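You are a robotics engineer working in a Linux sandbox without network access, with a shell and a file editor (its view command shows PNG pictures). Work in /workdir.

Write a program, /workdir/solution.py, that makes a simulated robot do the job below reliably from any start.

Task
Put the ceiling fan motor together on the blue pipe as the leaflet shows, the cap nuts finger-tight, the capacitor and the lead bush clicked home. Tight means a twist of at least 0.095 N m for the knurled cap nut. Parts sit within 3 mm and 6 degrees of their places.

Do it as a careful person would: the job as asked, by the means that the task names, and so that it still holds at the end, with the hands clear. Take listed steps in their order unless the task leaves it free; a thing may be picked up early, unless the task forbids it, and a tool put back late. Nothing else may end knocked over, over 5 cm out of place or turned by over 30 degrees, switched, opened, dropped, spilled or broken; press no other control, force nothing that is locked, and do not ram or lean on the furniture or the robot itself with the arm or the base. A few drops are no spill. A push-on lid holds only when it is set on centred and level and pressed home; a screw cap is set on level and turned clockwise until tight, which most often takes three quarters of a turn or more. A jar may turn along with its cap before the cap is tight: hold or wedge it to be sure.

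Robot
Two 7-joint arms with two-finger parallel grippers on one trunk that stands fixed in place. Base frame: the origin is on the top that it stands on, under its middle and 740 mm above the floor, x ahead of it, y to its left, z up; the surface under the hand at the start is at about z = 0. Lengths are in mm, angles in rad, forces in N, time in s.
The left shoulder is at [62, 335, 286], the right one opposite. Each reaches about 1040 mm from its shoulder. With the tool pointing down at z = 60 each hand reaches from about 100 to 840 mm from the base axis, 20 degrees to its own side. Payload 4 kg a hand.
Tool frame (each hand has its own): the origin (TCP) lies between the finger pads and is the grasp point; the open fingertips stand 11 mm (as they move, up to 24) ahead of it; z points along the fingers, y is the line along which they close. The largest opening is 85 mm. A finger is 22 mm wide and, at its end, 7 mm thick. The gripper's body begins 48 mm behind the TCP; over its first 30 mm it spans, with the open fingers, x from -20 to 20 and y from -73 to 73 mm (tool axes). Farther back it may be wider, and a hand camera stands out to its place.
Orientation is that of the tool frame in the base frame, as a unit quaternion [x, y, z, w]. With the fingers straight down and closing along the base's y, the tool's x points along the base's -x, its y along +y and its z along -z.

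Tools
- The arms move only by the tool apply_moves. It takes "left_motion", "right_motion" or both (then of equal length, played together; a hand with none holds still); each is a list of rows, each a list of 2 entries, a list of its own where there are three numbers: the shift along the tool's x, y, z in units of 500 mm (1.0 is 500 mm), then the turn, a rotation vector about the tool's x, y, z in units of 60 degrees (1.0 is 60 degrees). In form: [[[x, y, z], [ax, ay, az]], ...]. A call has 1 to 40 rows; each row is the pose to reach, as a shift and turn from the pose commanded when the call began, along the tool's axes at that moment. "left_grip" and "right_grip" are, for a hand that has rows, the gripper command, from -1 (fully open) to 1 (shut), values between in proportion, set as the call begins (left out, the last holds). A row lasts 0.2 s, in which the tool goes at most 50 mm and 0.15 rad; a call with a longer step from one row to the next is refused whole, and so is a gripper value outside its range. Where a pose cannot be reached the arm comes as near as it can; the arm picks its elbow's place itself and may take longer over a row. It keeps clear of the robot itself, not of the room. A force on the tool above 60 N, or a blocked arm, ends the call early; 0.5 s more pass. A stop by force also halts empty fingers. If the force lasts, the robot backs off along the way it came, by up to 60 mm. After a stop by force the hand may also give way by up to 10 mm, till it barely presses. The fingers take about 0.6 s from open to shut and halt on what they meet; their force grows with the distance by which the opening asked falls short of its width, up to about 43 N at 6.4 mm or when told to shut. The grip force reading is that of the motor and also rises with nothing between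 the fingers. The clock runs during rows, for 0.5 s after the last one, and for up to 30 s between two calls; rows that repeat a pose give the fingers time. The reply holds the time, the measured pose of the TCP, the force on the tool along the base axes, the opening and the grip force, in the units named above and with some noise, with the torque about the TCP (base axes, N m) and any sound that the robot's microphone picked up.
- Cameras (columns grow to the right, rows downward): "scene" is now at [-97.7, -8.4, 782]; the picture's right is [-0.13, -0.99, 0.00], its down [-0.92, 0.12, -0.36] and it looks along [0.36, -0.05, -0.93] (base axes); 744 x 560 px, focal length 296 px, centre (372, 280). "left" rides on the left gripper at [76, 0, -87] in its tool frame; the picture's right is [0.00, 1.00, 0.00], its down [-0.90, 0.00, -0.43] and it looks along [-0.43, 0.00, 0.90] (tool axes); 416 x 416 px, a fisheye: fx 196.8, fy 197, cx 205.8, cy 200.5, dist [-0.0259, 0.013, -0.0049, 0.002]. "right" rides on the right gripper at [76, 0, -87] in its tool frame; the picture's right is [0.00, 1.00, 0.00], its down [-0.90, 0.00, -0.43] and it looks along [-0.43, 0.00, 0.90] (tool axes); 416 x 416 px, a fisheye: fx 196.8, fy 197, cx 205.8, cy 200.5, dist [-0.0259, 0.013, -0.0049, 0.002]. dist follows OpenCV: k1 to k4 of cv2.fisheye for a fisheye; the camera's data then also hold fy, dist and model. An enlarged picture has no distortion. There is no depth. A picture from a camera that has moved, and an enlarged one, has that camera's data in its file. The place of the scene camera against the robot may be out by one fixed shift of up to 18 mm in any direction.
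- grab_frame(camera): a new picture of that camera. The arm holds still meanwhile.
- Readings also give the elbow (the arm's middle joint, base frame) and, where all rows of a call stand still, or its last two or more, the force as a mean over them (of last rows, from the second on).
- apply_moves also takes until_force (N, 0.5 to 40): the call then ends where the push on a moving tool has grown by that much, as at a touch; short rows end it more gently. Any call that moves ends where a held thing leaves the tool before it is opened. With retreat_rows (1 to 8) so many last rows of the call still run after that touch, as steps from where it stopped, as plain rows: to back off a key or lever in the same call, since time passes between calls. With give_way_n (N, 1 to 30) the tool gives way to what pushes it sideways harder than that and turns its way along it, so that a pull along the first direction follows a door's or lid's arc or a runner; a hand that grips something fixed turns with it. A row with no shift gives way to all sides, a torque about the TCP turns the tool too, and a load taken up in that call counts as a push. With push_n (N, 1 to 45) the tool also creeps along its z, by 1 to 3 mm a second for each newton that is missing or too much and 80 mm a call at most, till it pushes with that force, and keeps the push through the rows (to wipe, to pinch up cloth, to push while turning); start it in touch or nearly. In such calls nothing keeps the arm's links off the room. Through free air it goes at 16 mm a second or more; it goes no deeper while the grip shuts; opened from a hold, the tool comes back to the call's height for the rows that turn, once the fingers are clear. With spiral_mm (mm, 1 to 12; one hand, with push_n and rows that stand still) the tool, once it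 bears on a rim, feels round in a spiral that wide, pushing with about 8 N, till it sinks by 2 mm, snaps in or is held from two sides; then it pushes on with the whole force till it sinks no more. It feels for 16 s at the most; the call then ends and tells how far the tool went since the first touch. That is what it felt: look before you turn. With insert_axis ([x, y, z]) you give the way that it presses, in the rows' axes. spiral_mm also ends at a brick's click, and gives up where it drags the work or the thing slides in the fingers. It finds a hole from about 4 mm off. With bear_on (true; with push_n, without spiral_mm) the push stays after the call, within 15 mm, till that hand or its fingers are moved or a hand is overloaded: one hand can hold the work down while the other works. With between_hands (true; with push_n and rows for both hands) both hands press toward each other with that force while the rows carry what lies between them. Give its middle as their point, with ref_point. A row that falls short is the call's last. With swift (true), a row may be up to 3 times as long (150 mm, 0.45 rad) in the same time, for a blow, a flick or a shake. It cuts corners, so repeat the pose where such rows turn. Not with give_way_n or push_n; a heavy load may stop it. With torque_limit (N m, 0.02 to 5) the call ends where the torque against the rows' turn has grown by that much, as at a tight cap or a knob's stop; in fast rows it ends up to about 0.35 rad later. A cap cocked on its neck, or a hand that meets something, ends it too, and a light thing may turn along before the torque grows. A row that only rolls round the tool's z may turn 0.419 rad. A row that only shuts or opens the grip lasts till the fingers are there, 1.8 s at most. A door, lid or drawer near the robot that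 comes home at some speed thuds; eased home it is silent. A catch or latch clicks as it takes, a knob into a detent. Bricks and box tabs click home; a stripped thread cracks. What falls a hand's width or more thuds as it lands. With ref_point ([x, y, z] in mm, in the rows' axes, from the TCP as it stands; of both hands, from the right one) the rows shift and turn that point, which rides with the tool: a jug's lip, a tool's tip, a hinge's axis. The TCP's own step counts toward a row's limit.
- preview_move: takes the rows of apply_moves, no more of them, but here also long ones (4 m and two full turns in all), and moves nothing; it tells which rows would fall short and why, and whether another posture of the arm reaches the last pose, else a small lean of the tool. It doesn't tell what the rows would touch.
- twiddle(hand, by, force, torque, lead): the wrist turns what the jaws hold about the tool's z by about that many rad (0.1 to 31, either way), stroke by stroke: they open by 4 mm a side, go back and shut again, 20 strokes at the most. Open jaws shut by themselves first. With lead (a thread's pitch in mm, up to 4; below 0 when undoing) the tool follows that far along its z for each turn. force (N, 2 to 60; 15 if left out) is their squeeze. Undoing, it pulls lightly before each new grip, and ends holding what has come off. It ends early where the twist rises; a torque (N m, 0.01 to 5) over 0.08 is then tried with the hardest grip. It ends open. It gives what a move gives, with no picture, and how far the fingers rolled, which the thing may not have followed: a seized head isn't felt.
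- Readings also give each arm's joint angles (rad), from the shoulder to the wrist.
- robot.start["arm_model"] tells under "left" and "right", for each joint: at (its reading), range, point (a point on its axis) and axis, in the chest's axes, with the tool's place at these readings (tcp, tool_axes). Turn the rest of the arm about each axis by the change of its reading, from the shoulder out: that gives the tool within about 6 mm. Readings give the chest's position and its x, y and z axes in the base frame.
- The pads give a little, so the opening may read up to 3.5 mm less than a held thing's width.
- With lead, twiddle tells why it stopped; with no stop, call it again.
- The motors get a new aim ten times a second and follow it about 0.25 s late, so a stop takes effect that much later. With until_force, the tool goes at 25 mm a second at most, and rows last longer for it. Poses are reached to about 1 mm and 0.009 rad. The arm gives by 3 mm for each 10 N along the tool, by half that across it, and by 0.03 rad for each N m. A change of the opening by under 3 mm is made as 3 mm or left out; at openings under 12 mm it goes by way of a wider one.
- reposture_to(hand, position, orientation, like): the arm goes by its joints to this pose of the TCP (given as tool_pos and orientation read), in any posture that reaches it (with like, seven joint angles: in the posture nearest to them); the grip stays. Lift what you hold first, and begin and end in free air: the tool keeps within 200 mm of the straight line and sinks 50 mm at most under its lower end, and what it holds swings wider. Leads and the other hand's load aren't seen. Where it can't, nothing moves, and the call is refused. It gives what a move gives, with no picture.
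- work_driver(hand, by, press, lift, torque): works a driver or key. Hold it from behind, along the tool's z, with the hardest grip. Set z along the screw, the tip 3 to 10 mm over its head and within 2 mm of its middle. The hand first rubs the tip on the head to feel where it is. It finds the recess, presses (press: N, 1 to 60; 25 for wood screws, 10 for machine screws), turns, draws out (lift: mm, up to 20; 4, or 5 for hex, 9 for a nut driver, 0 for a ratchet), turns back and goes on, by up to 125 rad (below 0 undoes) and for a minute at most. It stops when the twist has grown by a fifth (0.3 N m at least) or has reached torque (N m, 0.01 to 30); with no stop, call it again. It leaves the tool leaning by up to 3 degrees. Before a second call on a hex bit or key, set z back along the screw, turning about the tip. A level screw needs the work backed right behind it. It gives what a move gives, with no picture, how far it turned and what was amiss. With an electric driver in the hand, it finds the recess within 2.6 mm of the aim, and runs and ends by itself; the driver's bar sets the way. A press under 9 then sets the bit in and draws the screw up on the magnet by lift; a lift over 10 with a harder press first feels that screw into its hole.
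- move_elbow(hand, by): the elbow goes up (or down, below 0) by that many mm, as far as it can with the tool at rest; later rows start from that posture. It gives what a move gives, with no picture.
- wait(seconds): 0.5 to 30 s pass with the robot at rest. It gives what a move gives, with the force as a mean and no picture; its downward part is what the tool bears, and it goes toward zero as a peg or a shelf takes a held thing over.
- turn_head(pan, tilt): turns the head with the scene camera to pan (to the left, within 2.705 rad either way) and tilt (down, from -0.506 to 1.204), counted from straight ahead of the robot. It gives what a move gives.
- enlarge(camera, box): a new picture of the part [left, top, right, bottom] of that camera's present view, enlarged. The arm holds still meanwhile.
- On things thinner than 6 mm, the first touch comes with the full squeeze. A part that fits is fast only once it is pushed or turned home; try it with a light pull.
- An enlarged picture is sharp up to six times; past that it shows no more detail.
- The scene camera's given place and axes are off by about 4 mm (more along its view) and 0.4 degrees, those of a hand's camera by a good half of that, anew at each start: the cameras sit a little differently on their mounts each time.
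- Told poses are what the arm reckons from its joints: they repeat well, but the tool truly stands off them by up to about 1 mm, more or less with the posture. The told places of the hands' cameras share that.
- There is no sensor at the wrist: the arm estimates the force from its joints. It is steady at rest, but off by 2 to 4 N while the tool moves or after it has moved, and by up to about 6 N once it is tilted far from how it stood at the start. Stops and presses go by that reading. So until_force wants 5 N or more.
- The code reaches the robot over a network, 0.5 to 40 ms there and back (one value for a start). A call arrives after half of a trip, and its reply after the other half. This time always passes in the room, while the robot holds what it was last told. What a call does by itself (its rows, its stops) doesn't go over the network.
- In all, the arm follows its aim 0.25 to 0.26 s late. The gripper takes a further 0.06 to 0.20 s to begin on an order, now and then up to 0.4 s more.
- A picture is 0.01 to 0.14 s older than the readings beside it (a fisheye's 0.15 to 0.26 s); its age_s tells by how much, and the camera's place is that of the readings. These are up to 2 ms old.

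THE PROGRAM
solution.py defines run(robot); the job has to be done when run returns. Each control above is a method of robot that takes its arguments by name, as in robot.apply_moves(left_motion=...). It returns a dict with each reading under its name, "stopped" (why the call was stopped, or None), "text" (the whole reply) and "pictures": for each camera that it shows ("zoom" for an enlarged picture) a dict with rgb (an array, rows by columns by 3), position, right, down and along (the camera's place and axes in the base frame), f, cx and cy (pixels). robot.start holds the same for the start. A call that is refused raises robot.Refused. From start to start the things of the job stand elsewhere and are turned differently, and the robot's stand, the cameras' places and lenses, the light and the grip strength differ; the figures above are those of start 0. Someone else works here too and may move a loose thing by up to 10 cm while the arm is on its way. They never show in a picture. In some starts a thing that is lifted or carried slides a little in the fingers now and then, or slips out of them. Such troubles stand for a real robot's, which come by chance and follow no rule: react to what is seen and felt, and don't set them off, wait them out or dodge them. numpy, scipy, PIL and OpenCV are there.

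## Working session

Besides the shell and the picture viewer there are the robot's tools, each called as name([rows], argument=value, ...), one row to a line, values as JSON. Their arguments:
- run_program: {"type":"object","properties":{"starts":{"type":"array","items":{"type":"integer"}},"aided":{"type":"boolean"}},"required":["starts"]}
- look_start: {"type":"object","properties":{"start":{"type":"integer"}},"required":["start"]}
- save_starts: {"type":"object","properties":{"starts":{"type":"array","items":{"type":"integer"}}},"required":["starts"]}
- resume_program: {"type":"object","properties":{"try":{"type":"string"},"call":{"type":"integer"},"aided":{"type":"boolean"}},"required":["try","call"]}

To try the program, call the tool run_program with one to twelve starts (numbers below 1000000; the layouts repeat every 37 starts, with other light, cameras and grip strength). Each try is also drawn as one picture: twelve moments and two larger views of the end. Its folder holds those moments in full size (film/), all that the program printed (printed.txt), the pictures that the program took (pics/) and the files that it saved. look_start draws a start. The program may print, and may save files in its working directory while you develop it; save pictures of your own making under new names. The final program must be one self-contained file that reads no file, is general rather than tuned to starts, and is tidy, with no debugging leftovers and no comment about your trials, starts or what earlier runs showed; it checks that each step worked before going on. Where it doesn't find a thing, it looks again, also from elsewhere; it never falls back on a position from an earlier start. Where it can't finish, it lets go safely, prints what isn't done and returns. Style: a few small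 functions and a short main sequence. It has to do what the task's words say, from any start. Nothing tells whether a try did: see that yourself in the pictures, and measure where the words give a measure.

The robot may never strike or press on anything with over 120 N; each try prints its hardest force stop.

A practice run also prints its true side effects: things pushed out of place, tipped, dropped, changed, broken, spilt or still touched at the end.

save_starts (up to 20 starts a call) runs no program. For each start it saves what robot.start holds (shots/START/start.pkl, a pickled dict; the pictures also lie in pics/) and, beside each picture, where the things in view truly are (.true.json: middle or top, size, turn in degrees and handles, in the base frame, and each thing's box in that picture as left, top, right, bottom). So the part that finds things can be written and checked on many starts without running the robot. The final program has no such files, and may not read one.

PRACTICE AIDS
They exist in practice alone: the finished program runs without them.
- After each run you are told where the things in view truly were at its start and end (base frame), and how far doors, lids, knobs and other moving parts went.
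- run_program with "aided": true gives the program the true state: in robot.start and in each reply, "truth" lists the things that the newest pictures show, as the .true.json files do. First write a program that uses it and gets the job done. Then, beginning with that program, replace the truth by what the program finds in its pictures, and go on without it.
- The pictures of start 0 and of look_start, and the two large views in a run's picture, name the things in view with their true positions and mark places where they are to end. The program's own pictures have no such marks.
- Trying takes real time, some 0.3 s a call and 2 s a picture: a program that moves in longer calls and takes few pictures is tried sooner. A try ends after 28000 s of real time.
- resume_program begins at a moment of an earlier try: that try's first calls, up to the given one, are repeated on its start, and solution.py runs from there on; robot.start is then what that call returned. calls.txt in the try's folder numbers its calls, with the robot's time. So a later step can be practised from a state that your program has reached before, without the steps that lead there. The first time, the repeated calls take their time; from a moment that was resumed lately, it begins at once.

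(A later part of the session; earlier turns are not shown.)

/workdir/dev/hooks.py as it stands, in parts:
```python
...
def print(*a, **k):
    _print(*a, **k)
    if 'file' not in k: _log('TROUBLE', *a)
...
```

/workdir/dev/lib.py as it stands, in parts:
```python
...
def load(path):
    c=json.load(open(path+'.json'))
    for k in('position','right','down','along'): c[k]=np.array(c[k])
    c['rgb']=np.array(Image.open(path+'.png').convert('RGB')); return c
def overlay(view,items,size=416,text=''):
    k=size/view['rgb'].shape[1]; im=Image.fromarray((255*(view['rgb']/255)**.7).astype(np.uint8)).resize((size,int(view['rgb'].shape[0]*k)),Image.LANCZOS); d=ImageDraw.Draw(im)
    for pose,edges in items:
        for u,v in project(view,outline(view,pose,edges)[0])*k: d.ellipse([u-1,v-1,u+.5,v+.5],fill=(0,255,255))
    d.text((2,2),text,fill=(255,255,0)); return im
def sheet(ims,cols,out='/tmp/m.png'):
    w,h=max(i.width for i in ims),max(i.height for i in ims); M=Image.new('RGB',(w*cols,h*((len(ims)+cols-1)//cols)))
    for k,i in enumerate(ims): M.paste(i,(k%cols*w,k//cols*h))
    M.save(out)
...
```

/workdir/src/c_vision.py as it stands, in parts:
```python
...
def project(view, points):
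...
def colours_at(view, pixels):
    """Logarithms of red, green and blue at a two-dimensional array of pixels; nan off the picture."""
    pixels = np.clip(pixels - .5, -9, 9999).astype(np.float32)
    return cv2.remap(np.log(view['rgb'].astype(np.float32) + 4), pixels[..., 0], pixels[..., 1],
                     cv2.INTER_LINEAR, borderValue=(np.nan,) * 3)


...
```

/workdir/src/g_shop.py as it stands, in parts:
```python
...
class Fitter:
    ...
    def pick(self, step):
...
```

```bash
cd /workdir && grep -v '    \. ' runs/016_start0/log.txt | cut -c1-210 | grep -v ' update ' | head -130
```

```text
  17     27   fit prepare q 0.93 x 0.54 4.94 -4.63 0.000 0.000 0.000 [340.3 -13.2 -4.6 | tilt 0.0 yaw -90.0] TRUTH pacitor clip [221.0, -53.0, 8.0] foot 0.0 tilt 0 yaw 3.0
  17     27 calibrate left
  28     60   fit calibrate q 0.91 x 1.62 1.97 0.38 -0.004 -0.002 0.002 2.53 2.24 [334.5 -4.6 0.0 | tilt 0.0 yaw -90.0] TRUTH otor housing [335.0, -5.0, 68.0] foot 38.0 tilt 0 yaw -90.0
  28     60   fit calibrate q 0.56 x 0.000 0.000 0.000 0.000 0.000 0.002 [334.5 -4.6 0.0 | tilt 0.0 yaw -89.8] TRUTH otor housing [335.0, -5.0, 68.0] foot 38.0 tilt 0 yaw -90.0
  28     60 calibrate right
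  41    101   fit calibrate q 0.91 x -0.15 1.68 -0.76 -0.003 0.000 0.002 3.35 3.44 [334.0 -4.9 0.0 | tilt 0.0 yaw -89.8] TRUTH otor housing [335.0, -5.0, 68.0] foot 38.0 tilt 0 yaw -90.0
  41    101   fit calibrate q 0.58 x 0.000 0.000 0.000 0.000 0.000 0.001 [334.0 -4.9 0.0 | tilt 0.0 yaw -90.0] TRUTH otor housing [335.0, -5.0, 68.0] foot 38.0 tilt 0 yaw -90.0
  41    101 survey
  51    113 prepare ('[334.0 -4.9 0.0 | tilt 0.0 yaw -90.0]', array([-6.3,  8.3,  4.6]), [array([ 1.6,  2. ,  0.4, -3.6, -2.4,  1.9]), array([-0.2,  1.7, -0.8, -2.9,  0.2,  1.8])])
  51    113 install black bearing
  54    139 sight left black bearing [114.0 -56.0 0.0 | tilt 0.0 yaw 0.0] tool [114.0 -56.0 27.3 | tilt 0.0 yaw -75.0]
  59    144   fit pick q 1.00 x 1.10 0.01 0.005 0.000 0.000 -0.000 [115.1 -56.0 0.0 | tilt 0.0 yaw -0.0] TRUTH aled bearing [115.0, -56.0, 5.0] foot 0.0 tilt 0 yaw -91.0
  64    152 put left black bearing 
  67    155   fit measure q 1.00 x -0.20 0.14 -0.07 -0.000 -0.004 -0.000 [310.8 17.7 123.6 | tilt 0.6 yaw 30.1] TRUTH aled bearing [311.0, 17.0, 129.0] foot 123.0 tilt 0 yaw -61.0
  68    155   fit aimed_seat q 0.57 x -0.55 0.19 -0.14 0.000 0.000 0.003 [334.2 -4.4 -0.1 | tilt 0.0 yaw -89.9] TRUTH otor housing [335.0, -5.0, 68.0] foot 38.0 tilt 0 yaw -90.0
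  74    166 confirm left black bearing
  75    166   fit is_seated q 1.00 x 0.09 -0.18 0.16 0.000 0.000 -0.000 [334.4 -4.5 44.0 | tilt 0.0 yaw 30.0] TRUTH aled bearing [335.0, -5.0, 49.0] foot 44.0 tilt 0 yaw -60.0
  75    166 install stator
  81    175   fit study q 0.83 x -4.47 1.26 0.07 0.013 0.035 0.000 [320.3 -180.9 6.8 | tilt 19.1 yaw 0.8] TRUTH d fan stator [302.0, -177.0, 62.0] foot -19.0 tilt 19 yaw -136.0
  81    175 sight left stator [320.3 -180.9 6.8 | tilt 19.1 yaw 0.8] tool [285.1 -172.6 110.9 | tilt 19.1 yaw -119.1]
  86    180   fit pick q 0.87 x -0.98 -0.43 -0.31 -0.004 0.003 0.000 [319.5 -181.4 6.3 | tilt 19.1 yaw 0.8] TRUTH d fan stator [302.0, -177.0, 62.0] foot -19.0 tilt 19 yaw -136.0
  91    187 put left stator 
  94    191   fit measure q 0.89 x -0.52 0.58 -0.02 -0.003 0.005 0.000 [296.6 55.5 123.1 | tilt 0.4 yaw 60.0] TRUTH d fan stator [297.0, 56.0, 181.0] foot 122.0 tilt 1 yaw -77.0
  95    191   fit aimed_seat q 1.00 x -0.89 0.21 0.00 0.000 0.000 -0.000 [334.2 -4.0 44.0 | tilt 0.0 yaw -90.0] TRUTH aled bearing [335.0, -5.0, 49.0] foot 44.0 tilt 0 yaw -60.0
 101    202 confirm left stator
 102    202   fit is_seated q 0.88 x 0.12 0.00 -0.75 0.000 0.000 0.000 [334.3 -3.9 44.3 | tilt 0.0 yaw 60.0] TRUTH aled bearing [335.0, -4.0, 49.0] foot 44.0 tilt 0 yaw -60.0
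 102    202 install spacer
 105    207 sight left spacer [321.0 -409.0 0.0 | tilt 0.0 yaw 0.0] tool [319.8 -404.4 28.3 | tilt 20.1 yaw -75.0]
 110    212   fit pick q 1.00 x 0.25 1.83 0.004 0.000 0.000 -0.000 [321.2 -407.1 0.0 | tilt 0.0 yaw -0.0] TRUTH brass spacer [323.0, -408.0, 5.0] foot 0.0 tilt 0 yaw 39.0
 115    219 put left spacer 
 118    228   fit measure q 0.55 x 1.87 -0.24 0.28 -0.000 0.002 0.000 [326.7 -27.9 188.8 | tilt 0.5 yaw 149.9] TRUTH brass spacer [327.0, -28.0, 192.0] foot 187.0 tilt 2 yaw -173.0
 119    228   fit aimed_seat q 1.00 x -0.54 0.43 -0.00 0.000 0.000 0.000 [334.4 -4.4 -0.0 | tilt 0.0 yaw -90.0] TRUTH otor housing [335.0, -5.0, 68.0] foot 38.0 tilt 0 yaw -90.0
 125    242 confirm left spacer
 126    242   fit is_seated q 0.67 x 0.15 0.07 0.37 0.000 0.000 -0.000 [334.3 -4.4 82.4 | tilt 0.0 yaw 150.0] TRUTH brass spacer [335.0, -4.0, 86.0] foot 81.0 tilt 0 yaw -170.0
 126    242 install blue bearing
 129    246 sight left blue bearing [322.0 -302.4 0.0 | tilt 0.0 yaw 0.0] tool [324.8 -299.6 26.6 | tilt 9.7 yaw 45.0]
 134    250   fit pick q 1.00 x 1.30 1.40 -0.011 0.000 0.000 0.000 [323.3 -301.0 -0.0 | tilt 0.0 yaw 0.0] TRUTH aled bearing [323.0, -303.0, 6.0] foot 0.0 tilt 0 yaw 82.0
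 139    258 put left blue bearing 
 142    265   fit measure q 0.94 x -1.32 0.34 -0.12 0.000 -0.000 0.000 [317.0 23.7 188.0 | tilt 0.1 yaw -105.1] TRUTH aled bearing [317.0, 24.0, 193.0] foot 187.0 tilt 0 yaw -23.0
 143    265   fit aimed_seat q 1.00 x -0.66 0.51 0.00 0.000 0.000 0.000 [334.5 -4.3 0.0 | tilt 0.0 yaw -90.0] TRUTH otor housing [335.0, -5.0, 68.0] foot 38.0 tilt 0 yaw -90.0
 149    278 confirm left blue bearing
 150    278   fit is_seated q 0.81 x -0.08 0.22 -0.29 0.000 0.000 0.000 [334.8 -4.2 90.7 | tilt 0.0 yaw -105.0] TRUTH aled bearing [335.0, -4.0, 96.0] foot 90.0 tilt 0 yaw -23.0
 150    278 install cover
 154    282   fit study q 1.00 x -0.38 -0.78 0.000 0.000 0.000 0.000 [394.7 238.4 0.0 | tilt 0.0 yaw 0.0] TRUTH wn top cover [396.0, 238.0, 12.0] foot 0.0 tilt 0 yaw -87.0
 154    282 sight left cover [394.7 238.4 0.0 | tilt 0.0 yaw 2.9] tool [394.7 238.4 34.8 | tilt 0.0 yaw -12.1]
 159    286   fit pick q 0.58 x 0.51 -0.43 0.044 0.000 0.000 0.000 [395.2 238.0 0.0 | tilt 0.0 yaw 2.9] TRUTH wn top cover [396.0, 238.0, 12.0] foot 0.0 tilt 0 yaw -87.0
 164    294 put left cover 
 167    298   fit measure q 0.48 x -0.47 -0.02 -0.34 -0.001 -0.008 0.002 [238.7 20.8 188.7 | tilt 0.6 yaw -0.1] TRUTH wn top cover [239.0, 21.0, 200.0] foot 188.0 tilt 0 yaw -90.0
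 168    298   fit aimed_seat q 0.40 x -0.57 0.33 -0.06 0.000 0.000 0.000 [334.4 -4.3 -0.1 | tilt 0.0 yaw -90.0] TRUTH otor housing [335.0, -5.0, 68.0] foot 38.0 tilt 0 yaw -90.0
 174    312 confirm left cover
 175    312   fit is_seated q 0.46 x -0.59 -0.14 0.75 0.000 0.000 0.002 [333.8 -4.5 83.7 | tilt 0.0 yaw 0.1] TRUTH wn top cover [335.0, -5.0, 95.0] foot 83.0 tilt 0 yaw -90.0
 175    312 install washer
 180    327 sight right washer [173.7 157.8 15.0 | tilt 0.0 yaw 68.5] tool [173.7 157.8 37.7 | tilt 0.0 yaw 68.5]
 185    330   fit pick q 0.93 x -0.33 -0.49 0.003 0.000 0.000 -0.000 [174.1 157.3 15.0 | tilt 0.0 yaw 68.5] TRUTH fibre washer [175.0, 157.0, 17.0] foot 15.0 tilt 0 yaw -111.0
 190    337 put right washer 
 193    344   fit measure q 0.47 x 0.44 -0.23 0.05 0.000 -0.001 -0.000 [402.5 -74.1 121.8 | tilt 0.3 yaw 135.3] TRUTH fibre washer [403.0, -74.0, 124.0] foot 122.0 tilt 1 yaw -44.0
 194    344   fit aimed_seat q 0.68 x -0.02 -0.11 0.01 0.000 0.000 -0.002 [333.9 -4.9 0.0 | tilt 0.0 yaw -90.1] TRUTH otor housing [335.0, -5.0, 68.0] foot 38.0 tilt 0 yaw -90.0
 200    352 confirm right washer
 201    352   fit is_seated q 0.65 x 0.19 0.03 0.10 0.000 0.000 -0.000 [387.0 -58.3 86.7 | tilt 0.0 yaw 135.0] TRUTH fibre washer [388.0, -58.0, 89.0] foot 87.0 tilt 0 yaw -39.0
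 201    352 install washer
 204    360 sight right washer [188.7 195.0 15.0 | tilt 0.0 yaw 68.5] tool [188.7 195.0 37.7 | tilt 0.0 yaw 68.5]
 209    364   fit pick q 0.91 x -0.86 0.02 0.003 0.000 0.000 -0.000 [188.4 194.2 15.0 | tilt 0.0 yaw 68.5] TRUTH fibre washer [189.0, 195.0, 17.0] foot 15.0 tilt 0 yaw -111.0
 214    370 put right washer 
 217    377   fit measure q 0.48 x 0.89 -0.31 0.09 0.000 -0.004 -0.000 [294.5 33.0 123.1 | tilt 0.3 yaw 135.0] TRUTH fibre washer [295.0, 33.0, 125.0] foot 124.0 tilt 2 yaw -45.0
 218    377   fit aimed_seat q 0.63 x 0.07 -0.03 0.00 0.000 0.000 0.002 [334.0 -5.0 0.0 | tilt 0.0 yaw -89.9] TRUTH otor housing [335.0, -5.0, 68.0] foot 38.0 tilt 0 yaw -90.0
 224    384 confirm right washer
 225    384   fit is_seated q 0.73 x -0.28 -0.20 0.88 0.000 0.000 -0.000 [280.8 48.3 87.5 | tilt 0.0 yaw 135.0] TRUTH fibre washer [282.0, 49.0, 89.0] foot 87.0 tilt 0 yaw -48.0
 225    384 install washer
 228    391 sight right washer [145.8 82.5 15.0 | tilt 0.0 yaw 68.6] tool [145.8 82.5 37.7 | tilt 0.0 yaw 68.6]
 233    395   fit pick q 0.97 x -0.52 0.24 0.003 0.000 0.000 -0.000 [145.3 82.1 15.0 | tilt 0.0 yaw 68.6] TRUTH fibre washer [146.0, 83.0, 17.0] foot 15.0 tilt 0 yaw -111.0
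 238    402 put right washer 
 241    405   fit measure q 0.28 x 0.14 -0.22 0.01 0.000 -0.001 -0.000 [264.9 -74.1 122.6 | tilt 0.0 yaw 45.1] TRUTH fibre washer [266.0, -74.0, 125.0] foot 123.0 tilt 1 yaw -134.0
 241    405   fit measure q 0.84 x -0.17 -0.76 0.62 0.001 -0.083 0.000 [264.1 -74.1 122.0 | tilt 4.7 yaw 45.1] TRUTH fibre washer [266.0, -74.0, 125.0] foot 123.0 tilt 1 yaw -134.0
 242    405   fit aimed_seat q 0.63 x -0.17 0.16 0.00 0.000 0.000 -0.000 [334.2 -4.7 0.0 | tilt 0.0 yaw -90.0] TRUTH otor housing [335.0, -5.0, 68.0] foot 38.0 tilt 0 yaw -90.0
 248    413 confirm right washer
 249    413   fit is_seated q 0.71 x -0.03 0.43 0.30 0.000 0.000 -0.000 [280.4 -57.8 86.9 | tilt 0.0 yaw 45.0] TRUTH fibre washer [282.0, -58.0, 89.0] foot 87.0 tilt 0 yaw -134.0
 249    413 install washer
 252    416 sight right washer [159.9 119.9 15.0 | tilt 0.0 yaw 68.6] tool [159.9 119.9 37.7 | tilt 0.0 yaw 68.6]
 257    420   fit pick q 0.93 x -0.21 -0.27 0.003 0.000 0.000 -0.000 [160.1 119.7 15.0 | tilt 0.0 yaw 68.6] TRUTH fibre washer [161.0, 120.0, 17.0] foot 15.0 tilt 0 yaw -111.0
 262    426 put right washer 
 265    430   fit measure q 0.21 x -0.09 -0.13 -0.01 0.000 -0.001 0.000 [372.2 32.9 122.5 | tilt 0.1 yaw 44.8] TRUTH fibre washer [373.0, 34.0, 125.0] foot 123.0 tilt 3 yaw -135.0
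 265    430   fit measure q 0.71 x -0.23 -0.93 0.24 0.001 -0.080 -0.000 [371.4 33.2 122.3 | tilt 4.7 yaw 44.8] TRUTH fibre washer [373.0, 34.0, 125.0] foot 123.0 tilt 3 yaw -135.0
 266    430   fit aimed_seat q 0.83 x -0.85 0.69 -0.00 0.000 0.000 0.003 [334.7 -4.1 -0.0 | tilt 0.0 yaw -89.8] TRUTH otor housing [335.0, -5.0, 68.0] foot 38.0 tilt 0 yaw -90.0
 274    445 confirm right washer
 275    445   fit is_seated q 0.75 x -1.61 -0.62 1.28 0.000 0.000 -0.000 [387.2 47.9 87.9 | tilt 0.0 yaw 45.0] TRUTH fibre washer [388.0, 47.0, 89.0] foot 87.0 tilt 0 yaw -134.0
 275    445 install nut
 278    451 sight right nut [206.5 23.0 0.0 | tilt 0.0 yaw 0.0] tool [206.5 23.0 27.7 | tilt 0.0 yaw 135.0]
 283    456   fit pick q 0.88 x 0.06 1.00 0.001 0.000 0.000 -0.000 [206.6 24.0 0.0 | tilt 0.0 yaw -0.0] TRUTH rled cap nut [207.0, 24.0, 8.0] foot 0.0 tilt 0 yaw 130.0
 288    463 put right nut 
 291    466   fit measure q 0.32 x 0.30 -0.08 0.05 0.000 -0.000 0.000 [402.1 -74.2 122.7 | tilt 0.0 yaw 0.1] TRUTH rled cap nut [402.0, -74.0, 131.0] foot 123.0 tilt 0 yaw 129.0
 292    466   fit aimed_seat q 1.00 x 0.39 -0.10 0.01 0.000 0.000 -0.011 [333.9 -5.3 0.0 | tilt 0.0 yaw -90.6] TRUTH otor housing [335.0, -5.0, 68.0] foot 38.0 tilt 0 yaw -90.0
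 299    482 confirm right nut
 300    482   fit is_seated q 0.57 x -0.04 0.53 0.53 0.000 0.000 -0.000 [386.7 -58.8 95.8 | tilt 0.0 yaw -0.0] TRUTH rled cap nut [388.0, -59.0, 103.0] foot 95.0 tilt 0 yaw -55.0
 300    482 install nut
 306    499 sight left nut [209.4 -107.0 0.0 | tilt 0.0 yaw 0.0] tool [209.4 -107.0 27.7 | tilt 0.0 yaw -75.0]
 311    503   fit pick q 0.87 x -0.03 0.60 0.002 0.000 0.000 -0.000 [209.4 -106.4 0.0 | tilt 0.0 yaw -0.0] TRUTH rled cap nut [210.0, -107.0, 8.0] foot 0.0 tilt 0 yaw 166.0
 316    510 put left nut 
 319    513   fit measure q 0.52 x 0.49 -0.03 0.07 -0.000 0.000 0.000 [264.5 64.6 122.2 | tilt 0.2 yaw 29.8] TRUTH rled cap nut [265.0, 64.0, 130.0] foot 122.0 tilt 0 yaw -164.0
 320    513   fit aimed_seat q 0.93 x 0.08 0.22 0.00 0.000 0.000 -0.003 [334.2 -5.0 0.0 | tilt 0.0 yaw -90.2] TRUTH otor housing [335.0, -5.0, 68.0] foot 38.0 tilt 0 yaw -90.0
 327    528 confirm left nut
 328    528   fit is_seated q 0.57 x -0.10 -0.38 0.63 0.000 0.000 -0.000 [281.1 48.2 95.9 | tilt 0.0 yaw 30.0] TRUTH rled cap nut [281.0, 48.0, 103.0] foot 95.0 tilt 0 yaw 29.0
 328    528 install nut
 328    528 search
 331    536 search
 333    544 search
 336    551 search
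 338    554 search
 340    556 search
 349    578 sight right nut [147.5 415.9 0.0 | tilt 0.0 yaw 0.0] tool [152.3 411.1 30.0 | tilt 29.8 yaw 135.0]
 351    580 TROUBLE nut: the arm cannot get there
 354    591 sight right nut [147.8 414.7 0.0 | tilt 0.0 yaw 0.0] tool [152.6 409.9 30.0 | tilt 29.8 yaw -45.0]
 356    592 TROUBLE nut: the arm cannot get there
 362    612 sight left nut [148.5 417.7 0.0 | tilt 0.0 yaw 0.0] tool [154.4 421.1 30.0 | tilt 29.8 yaw 30.0]
 367    617   fit pick q 0.70 x -1.14 -0.34 -0.004 0.000 0.000 0.000 [147.4 417.3 -0.0 | tilt 0.0 yaw 0.0] TRUTH rled cap nut [148.0, 417.0, 8.0] foot 0.0 tilt 0 yaw -70.0
 372    624 set_down left
 383    649 sight right nut [280.9 133.5 0.0 | tilt 0.0 yaw 0.0] tool [280.9 133.5 27.7 | tilt 0.0 yaw 60.0]
 388    653   fit pick q 0.90 x -0.08 -0.60 0.002 0.000 0.000 -0.000 [280.8 132.9 0.0 | tilt 0.0 yaw -0.0] TRUTH rled cap nut [282.0, 133.0, 8.0] foot 0.0 tilt 0 yaw -56.0
 393    660 put right nut 
 396    664   fit measure q 0.57 x -0.08 -0.16 0.02 0.000 -0.001 0.000 [265.2 -72.9 122.5 | tilt 0.2 yaw -15.2] TRUTH rled cap nut [266.0, -72.0, 130.0] foot 123.0 tilt 1 yaw -69.0
 397    664   fit aimed_seat q 0.92 x 0.18 -0.31 0.01 0.000 0.000 -0.003 [333.7 -5.1 0.0 | tilt 0.0 yaw -90.2] TRUTH otor housing [335.0, -5.0, 68.0] foot 38.0 tilt 0 yaw -90.0
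 404    680 confirm right nut
 405    680   fit is_seated q 0.63 x -0.11 0.21 0.63 0.000 0.000 -0.000 [280.1 -58.1 95.9 | tilt 0.0 yaw -15.0] TRUTH rled cap nut [281.0, -58.0, 103.0] foot 95.0 tilt 0 yaw 120.0
 405    680 install nut
 405    680 search
 408    693 search
 410    699 search
 412    703 search
 415    713 search
 418    722 search
 420    727 search
```

View /workdir/runs/016_start0/film.png

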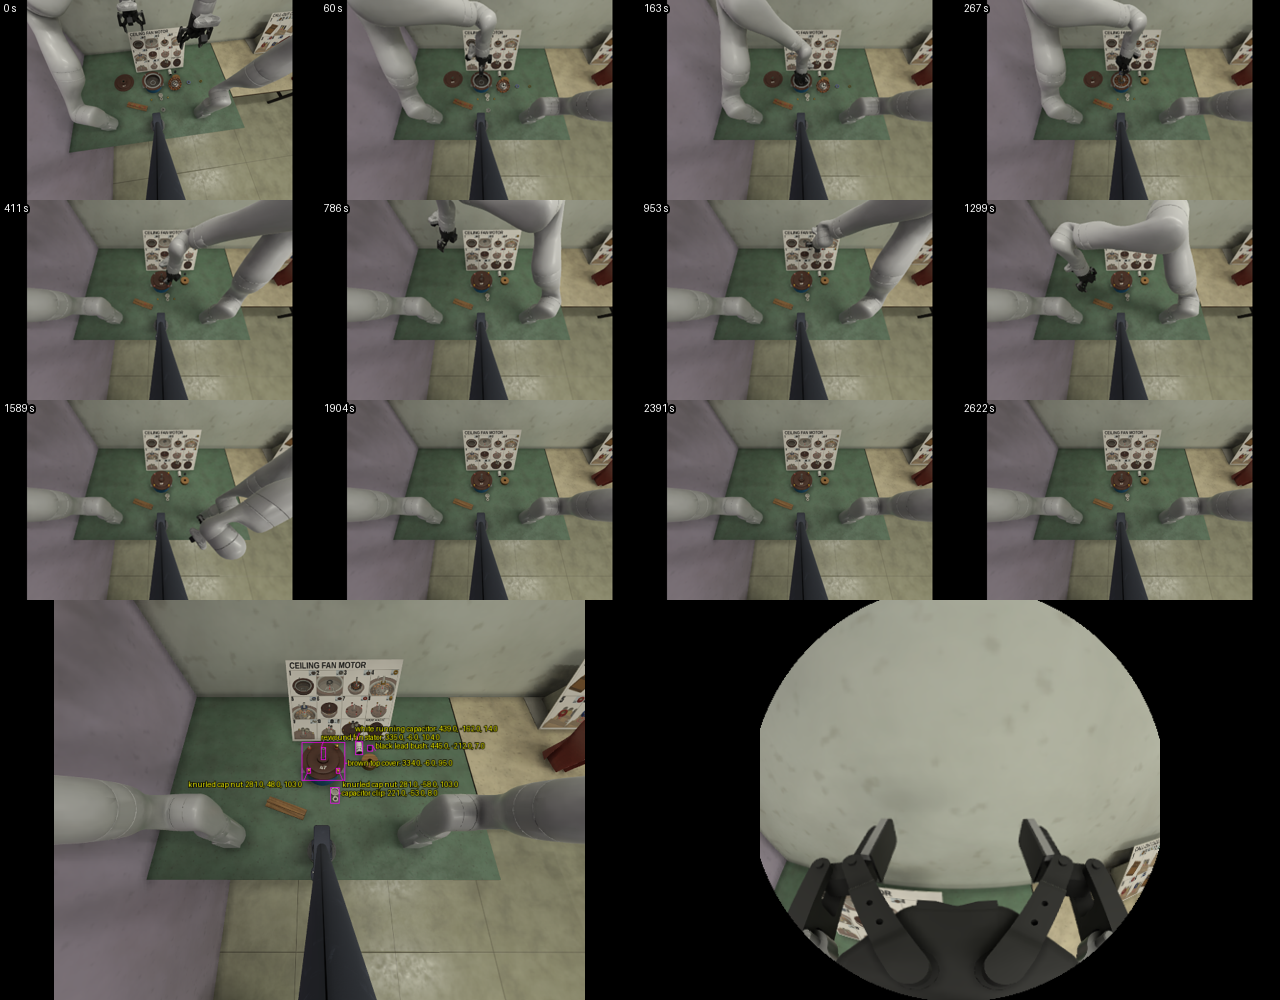

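```bash
cd /workdir && awk '$1>=405' runs/016_start0/log.txt | grep -v ' update ' | grep -v enlar | cut -c1-170 | head -150
```

```text
 405    680   fit is_seated q 0.63 x -0.11 0.21 0.63 0.000 0.000 -0.000 [280.1 -58.1 95.9 | tilt 0.0 yaw -15.0] TRUTH rled cap nut [281.0, -58.0, 103.0] foot 95.0 tilt 0 
 405    680 install nut
 405    680 search
 406    692     . repos r  [263.5  11.9 214.9] F [ 0.2  0.4 -0.7] gap 25.6  
 407    693     . apply r {'right_grip': -1.0} [263.5  11.9 214.8] F [ 0.1  0.4 -0.6] gap 85.2  
 408    693 search
 409    699     . repos r  [ 189.7 -424.6  215.1] F [-0.8 -1.   0.9] gap 85.2  
 410    699 search
 411    703     . repos r  [380.7  52.1 214.8] F [-1.4 -0.5  0.4] gap 85.2  
 412    703 search
 413    707     . repos r  [ 329.6 -330.1  339.9] F [-0.5  0.2 -0.2] gap 85.2  
 414    713     . repos r  [ 561.6 -287.5  214.6] F [0.9 0.  0.9] gap 85.2  
 415    713 search
 416    720     . repos r  [ 329.9 -329.8  339.8] F [-0.8 -0.7 -0.4] gap 85.2  
 417    722     . repos r  [ 360.7 -187.9  214.8] F [-1.8 -0.5 -0.6] gap 85.2  
 418    722 search
 419    727     . repos r  [263.7 -27.2 215. ] F [0.1 0.5 1. ] gap 85.2  
 420    727 search
 421    731     . repos r  [ 381.6 -208.2  215.5] F [ 0.4  0.2 -0.6] gap 85.2  
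 422    731 search
 423    736     . repos r  [180.4  91.8 215.2] F [ 0.4 -0.7 -0.6] gap 85.2  
 424    736 search
 425    738     . repos r  [-58.1  71.4 214.7] F [-1.3  0.5  0.1] gap 85.2  
 426    738 search
 427    744     . repos r  [500.  154.1 214.8] F [ 0.1 -1.  -0.5] gap 85.2  
 428    744 search
 429    748     . repos r  [560.   13.5 215.2] F [-0.4 -0.9 -0.3] gap 85.2  
 430    748 search
 431    749     . repos r  [559.9 -86.7 215.1] F [-1.3 -0.9 -0.5] gap 85.2  
 432    749 search
 433    751     . repos r  [ 540.3 -246.7  215.7] F [-0.1 -1.7 -1.5] gap 85.2  
 434    751 search
 435    759     . repos r  [ 339.6 -226.9  214.7] F [-0.6 -0.4 -0.1] gap 85.2  
 436    759 search
 437    766     . repos r  [ 540.1 -165.8  215.1] F [ 0.4 -1.1 -2.2] gap 85.2  
 438    766 search
 439    768     . repos r  [540.1  34.1 214.5] F [-0.4 -2.2  0.2] gap 85.2  
 440    768 search
 441    769     . repos r  [540.3 -66.2 214.7] F [ 0.6 -1.3  0.2] gap 85.2  
 442    769 search
 443    774     . repos r  [160.6 212.1 214.6] F [-0.3 -1.4 -0.3] gap 85.2  
 444    774 search
 445    780     . repos r  [ 209.6 -547.3  214.5] F [0.  1.  0.4] gap 85.2  
 446    780 search
 447    786     . repos r  [444.  208.6 304.3] F [-0.6  0.  -1. ] gap 85.2  
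 448    787     . repos r  [444.3 208.9 215.6] F [ 0.7 -1.3 -1.2] gap 85.2  
 449    787 search
 450    789     . repos r  [444.  208.6 306. ] F [ 0.3 -0.7 -0.3] gap 85.2  
 451    791     . repos r  [ 329.2 -120.5  340.4] F [-0.7 -0.2  0. ] gap 85.2  
 452    796     . repos r  [ 664.4 -352.2  305. ] F [-1.4 -0.1 -0.4] gap 85.2  
 453    797     . repos r  [ 664.1 -351.   214.8] F [ 0.2 -0.6 -1.4] gap 85.2  
 454    797 search
 455    800     . repos r  [ 663.9 -351.   305.2] F [-0.1 -0.6 -2. ] gap 85.2  
 456    805     . repos r  [ 329.8 -119.8  340.4] F [-0.5 -0.8 -0.5] gap 85.2  
 457    809     . repos r  [560.  -25.4 304.3] F [-1.1 -0.9 -0.6] gap 85.2  
 458    811     . repos r  [559.6 -25.8 214.2] F [-0.8 -1.5 -1.1] gap 85.2  
 459    811 search
 460    816     . repos r  [ 329.6 -330.3  340. ] F [-0.5  0.3 -0.2] gap 85.2  
 461    822     . repos r  [ -16.8 -218.8  214.8] F [-1.2  0.   0.9] gap 85.2  
 462    822 search
 463    828     . repos r  [ 330.4 -330.4  340.5] F [-0.8 -0.9 -0.5] gap 85.2  
 464    833     . repos r  [559.8  54.1 214.8] F [-0.1 -0.5 -0.4] gap 85.2  
 465    833 search
 466    839     . repos r  [ 329.9 -329.6  340.1] F [ 0.3  0.5 -1.3] gap 85.2  
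 467    846     . repos r  [ -75.9 -111.9  215.2] F [-0.7 -0.1  0.3] gap 85.2  
 468    846 search
 469    854     . repos r  [ 329.7 -329.6  340.1] F [ 0.3  0.7 -1.1] gap 85.2  
 470    861     . repos r  [180.4 346.4 215. ] F [-0.2  0.2 -0.2] gap 85.2  
 471    861 search
 472    868     . repos r  [ 330.  -329.7  339.9] F [-0.5  0.8  0.1] gap 85.2  
 473    872     . repos r  [ 549.6 -329.9  620.5] F [-0.5 -1.  -0.8] gap 85.2  
 474    876     . repos l  [329.8 329.8 339.3] F [-0.3 -1.7 -0.7] gap 31.2  
 475    882     . repos l  [-16.3 442.1 304.2] F [ 0.  -0.5  0. ] gap 31.2  
 476    884     . repos l  [-17.1 441.9 214.2] F [-0.5 -1.   0.8] gap 31.2  
 477    885     . apply l {'left_grip': -1.0} [-17.1 442.  214.3] F [-0.5 -1.   0.7] gap 85.2  
 478    885 survey
 479    888     . repos l  [-17.3 442.3 304.3] F [-0.9 -0.3 -0.4] gap 85.2  
 480    890     . repos l  [ 32.  489.7 309.8] F [-0.3 -1.3 -1.4] gap 85.2 stopped (left hand): the arm was blocked; the commanded pose is now the measured one 
 480    890 TROUBLE nut: stopped (left hand): the arm was blocked; the commanded pose is now the measured one
 480    890 survey
 481    891     . repos l  [ 31.9 489.3 321.2] F [-1.1 -1.8 -0.4] gap 85.2 stopped (left hand): the arm was blocked; the commanded pose is now the measured one 
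 481    891 TROUBLE nut: stopped (left hand): the arm was blocked; the commanded pose is now the measured one
 481    891 survey
 482    892     . repos l  [ 32.  489.6 330.6] F [-0.8  0.1 -2.6] gap 85.2 stopped (left hand): the arm was blocked; the commanded pose is now the measured one 
 482    892 TROUBLE nut: stopped (left hand): the arm was blocked; the commanded pose is now the measured one
 482    892 survey
 483    894     . repos l  [ 32.5 489.2 419.8] F [-2.2 -1.   0.1] gap 85.2  
 484    899     . repos l  [330.  329.8 430.1] F [-1.8 -1.  -1.7] gap 85.2  
 485    900     . repos l  [330.3 329.6 339.4] F [-2.7 -0.8 -1. ] gap 85.2  
 486    904     . repos l  [550.2 330.2 619.6] F [-0.7 -0.6  1.2] gap 85.2  
 487    905     . turn_  
 488    905     . grab_ {'camera': 'scene'} 
 494    905 TROUBLE nut: it was not found where it can be taken
 494    905 search
 495    925     . repos r  [ 329.8 -330.   340. ] F [ 0.4 -0.9  0.6] gap 85.2  
 496    928     . repos r  [381.7  52.3 215.3] F [ 0.1 -1.   0.3] gap 85.2  
 497    928 search
 498    930     . repos r  [ 360.9 -107.3  214.7] F [-0.3 -0.3  0.6] gap 85.2  
 499    930 search
 500    934     . repos r  [ 81.3  12.1 214.7] F [-0.1  0.  -0.3] gap 85.2  
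 501    934 search
 502    939     . repos r  [541.5  93.5 215.1] F [ 0.3 -0.1 -0.7] gap 85.2  
 503    939 search
 504    941     . repos r  [540.4  -5.8 215.4] F [-1.3 -0.7  0.7] gap 85.2  
 505    941 search
 506    947     . repos r  [ 210.6 -404.6  214.8] F [-0.3  0.  -0.3] gap 85.2  
 507    947 search
 508    953     . repos r  [ 540.9 -105.4  214.7] F [ 0.  -1.2 -1.6] gap 85.2  
 509    953 search
 510    959     . repos r  [190.8 315.7 214.7] F [-0.7 -0.3 -0.2] gap 85.2  
 511    959 search
 512    963     . repos r  [283.1 -63.5 215.4] F [-0.1 -0.1  0. ] gap 85.2  
 513    963 search
 514    968     . repos r  [ 541.3 -206.4  215. ] F [-0.4 -0.8  0.8] gap 85.2  
 515    968 search
 516    974     . repos r  [ 329.8 -330.   339.9] F [0.3 0.3 0.6] gap 85.2  
 517    980     . repos r  [ 624.  -393.3  214.5] F [-0.7  0.5 -0.1] gap 85.2  
 518    980 search
 519    987     . repos r  [ 329.7 -330.1  339.8] F [ 0.7 -0.2 -0.4] gap 85.2  
 520    990     . repos r  [282.7  51.4 214.5] F [-0.2 -0.7  0.3] gap 85.2  
 521    990 search
 522    994     . repos r  [ 401.1 -228.   215.3] F [ 0.5 -0.2  0. ] gap 85.2  
 523    994 search
 524    999     . repos r  [-57.4  71.6 215. ] F [-0.2  0.6  0.7] gap 85.2  
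 525    999 search
 526   1005     . repos r  [501.2 154.7 215.2] F [ 0.  -1.4  0.1] gap 85.2  
 527   1005 search
 528   1009     . repos r  [561.3  13.8 215.6] F [ 0.6 -0.7  0.1] gap 85.2  
 529   1009 search
 530   1010     . repos r  [561.4  13.7 305.8] F [-1.1 -1.6  0. ] gap 85.2  
 531   1017     . repos r  [203.4 391.7 214.9] F [ 0.7 -1.5 -0.1] gap 85.2  
 532   1017 search
 533   1023     . repos r  [ 270.3 -527.1  215.2] F [-2.1 -0.9  0.7] gap 85.2  
 534   1023 search
 535   1032     . repos r  [541.8 -65.9 215.2] F [-0.2 -1.8  0.1] gap 85.2  
 536   1032 search
 537   1037     . repos r  [221.4 192.5 214.8] F [ 1.4 -0.8  0.4] gap 85.2  
 538   1037 search
 539   1040     . repos r  [142.9  51.4 215.3] F [-0.5 -1.5 -0.1] gap 85.2  
 540   1040 search
 541   1046     . repos r  [541.2  34.3 215.1] F [-1.4 -0.3  0.8] gap 85.2  
 542   1046 search
 543   1051     . repos r  [ 81.4  21.4 215.1] F [-1.  -0.7  0. ] gap 85.2  
 544   1051 search
 545   1057     . repos r  [560.5 -85.6 215.2] F [-1.  -0.8 -0.1] gap 85.2  
 546   1057 search
 547   1062     . repos r  [ 329.8 -329.6  339.7] F [ 0.5 -2.   0.3] gap 85.2  
 548   1069     . repos r  [ -35.4 -239.4  215.2] F [-0.8 -0.6  0.6] gap 85.2  
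 549   1069 search
 550   1075     . repos r  [ 330.3 -330.1  340.1] F [-0.5 -0.3  0.1] gap 85.2  
```

```bash
cd /workdir && python3 - <<'EOF'
import json,glob
for s in range(20):
    T={}
    for f in glob.glob(f'shots/{s}/pics/*.true.json'):
        for t in json.load(open(f))['things']:
            T[(t['name'],tuple(t['centre'][:2]))]=1
    print(s,[(int(c[0]),int(c[1])) for n,c in T if 'nut' in n], 'sp',[(int(c[0]),int(c[1])) for n,c in T if 'spacer' in n],'H',[(int(c[0]),int(c[1])) for n,c in T if 'housing' in n])
EOF
ls runs/016_start0/pics | wc -l; ls runs/016_start0/pics | sed -n '1,12p'
```

```text
0 [(148, 417), (207, 24), (210, -107)] sp [(323, -408)] H []
1 [(242, 432), (199, 133), (350, -4), (224, 34)] sp [(196, -40)] H []
2 [(309, 243), (287, 287), (386, 283)] sp [] H [(385, 145)]
3 [(300, 100), (456, 340), (132, 275), (273, -31)] sp [(531, -316)] H []
4 [(244, 392), (148, -39), (191, 224)] sp [(422, -230)] H [(385, 45)]
5 [(199, 246), (349, 486), (51, 213), (243, 43)] sp [(454, -107)] H []
6 [(280, -175), (243, -99), (225, 230), (220, -56)] sp [(213, -462)] H []
7 [(285, 79), (159, 353), (261, -36), (310, 198)] sp [(430, -234)] H []
8 [(440, 465), (162, 46)] sp [] H [(335, 95)]
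9 [(240, 442), (247, 120), (194, 247)] sp [] H [(385, 95)]
10 [(316, 348), (280, 33), (274, 114)] sp [(450, -42)] H [(385, 95)]
11 [(181, 226), (131, 237), (241, -13)] sp [(485, -65)] H [(385, -5)]
12 [(345, 377), (298, 430)] sp [(428, -268)] H [(385, 95)]
13 [(112, 390), (333, 455), (183, 87), (-50, 382)] sp [(356, -182)] H []
14 [(154, 182), (437, 94), (279, -7), (349, 482)] sp [(201, -350)] H []
15 [(264, 451), (502, 246), (197, 39)] sp [(526, -257)] H [(335, 45)]
16 [] sp [(475, 8)] H [(545, -35)]
17 [(185, 444), (98, 515), (150, 105), (199, 531)] sp [(447, 13)] H []
18 [(202, 218), (254, 58), (210, 91), (350, 437)] sp [(280, -15)] H []
19 [(315, 337), (334, 265), (302, 368)] sp [(520, -273)] H [(385, -5)]
778
000_left.json
000_left.png
000_right.json
000_right.png
000_scene.json
000_scene.png
002_left.json
002_left.png
004_right.json
004_right.png
012_scene.json
012_scene.png
```

```bash
cd /workdir && ls runs/016_start0/pics | grep -c true; ls runs/016_start0 runs/016_start0/film; grep -h 'nut' runs/00[2-7]_start0/*.txt | head -3 | cut -c1-300; grep ' update ' runs/016_start0/log.txt | awk '$1>=405' | grep nut | cut -c1-250 | head -10; ls runs/016_start0/pics | grep -v json | sed -n '5,30p' | tr '\n' ' '
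```

```text
0
runs/016_start0:
calls.txt
film
film.png
fits.pkl
log.txt
pics
printed.txt
solution.py

runs/016_start0/film:
00_0s.png
01_60s.png
02_163s.png
03_267s.png
04_411s.png
05_786s.png
06_953s.png
07_1299s.png
08_1589s.png
09_1904s.png
10_2391s.png
11_2622s.png
[{'name': 'black-sealed bearing', 'centre': [115.0, -56.0, 5.0], 'size': [32.0, 32.0, 10.0], 'yaw': -91.0, 'tilt': 0, 'foot_top_z': [0.0, 10.0]}, {'name': 'rewound fan stator', 'centre': [302.0, -177.0, 62.0], 'size': [110.0, 110.0, 118.0], 'yaw': -136.0, 'tilt': 19, 'foot_top_z': [-19.0, 142.0]}, {
004_right.png 012_scene.png 013_zoom.png 014_zoom.png 015_zoom.png 016_zoom.png 017_zoom.png 018_zoom.png 019_zoom.png 024_zoom.png 026_zoom.png 031_zoom.png 035_zoom.png 043_zoom.png 045_zoom.png 050_zoom.png 054_zoom.png 059_scene.png 060_zoom.png 061_zoom.png 062_zoom.png 063_zoom.png 064_zoom.png 065_zoom.png 069_zoom.png 075_zoom.png 
```

```bash
cd /workdir && cat >> dev/lib.py <<'EOF'
import os
def pics(run): return [f[:-4] for f in sorted(glob.glob(f'/workdir/runs/{run}/pics/*.png'),key=lambda f:int(os.path.basename(f).split('_')[0])) if not os.path.basename(f).startswith('000')]
def pic_of(run):
    """call number of the log -> picture path"""
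    ids=[int(l.split()[0]) for l in open(f'/workdir/runs/{run}/log.txt') if ' . enlar' in l or ' . grab_' in l]
    return dict(zip(ids,pics(run)))
def ortho(views,low,high,level=10,k=1,gain=1.3):
    xy=np.stack(np.meshgrid(np.arange(low[0],high[0],1/k),np.arange(low[1],high[1],1/k),indexing='ij'),-1)
    pts=np.dstack([xy,np.full(xy.shape[:2],level)]); im=np.full(pts.shape,np.nan,np.float32)
    for v in views: im=np.where(np.isnan(im),colours_at(v,project(v,pts)),im)
    return Image.fromarray(np.clip(np.exp(np.nan_to_num(im))*gain,0,255).astype(np.uint8)[::-1,::-1])
def show_fits(run,pick,cols=4,size=380,out='/tmp/m.png',which='after'):
    P=pic_of(run); ims=[]
    for f in pickle.load(open(f'/workdir/runs/{run}/fits.pkl','rb')):
        for v,p,e in f[which]:
            if pick(f,v['id']): ims.append(overlay(dict(v,rgb=load(P[v['id']])['rgb']),[(p,e)],size,'%d %s %s q%.2f'%(v['id'],f['step'],f['who'],f['q'])))
    sheet(ims,cols,out); return len(ims)
EOF
python3 - <<'EOF'
exec(open('/workdir/dev/lib.py').read())
P=pic_of('016_start0'); ids=sorted(P); print(len(ids),len(pics('016_start0')))
V=[load(P[i]) for i in ids if 488<=i<=494]
ortho(V[1:]+V[:1],(-200,-750),(800,800)).save('/tmp/m.png')
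EOF
```

```text
386 386
```

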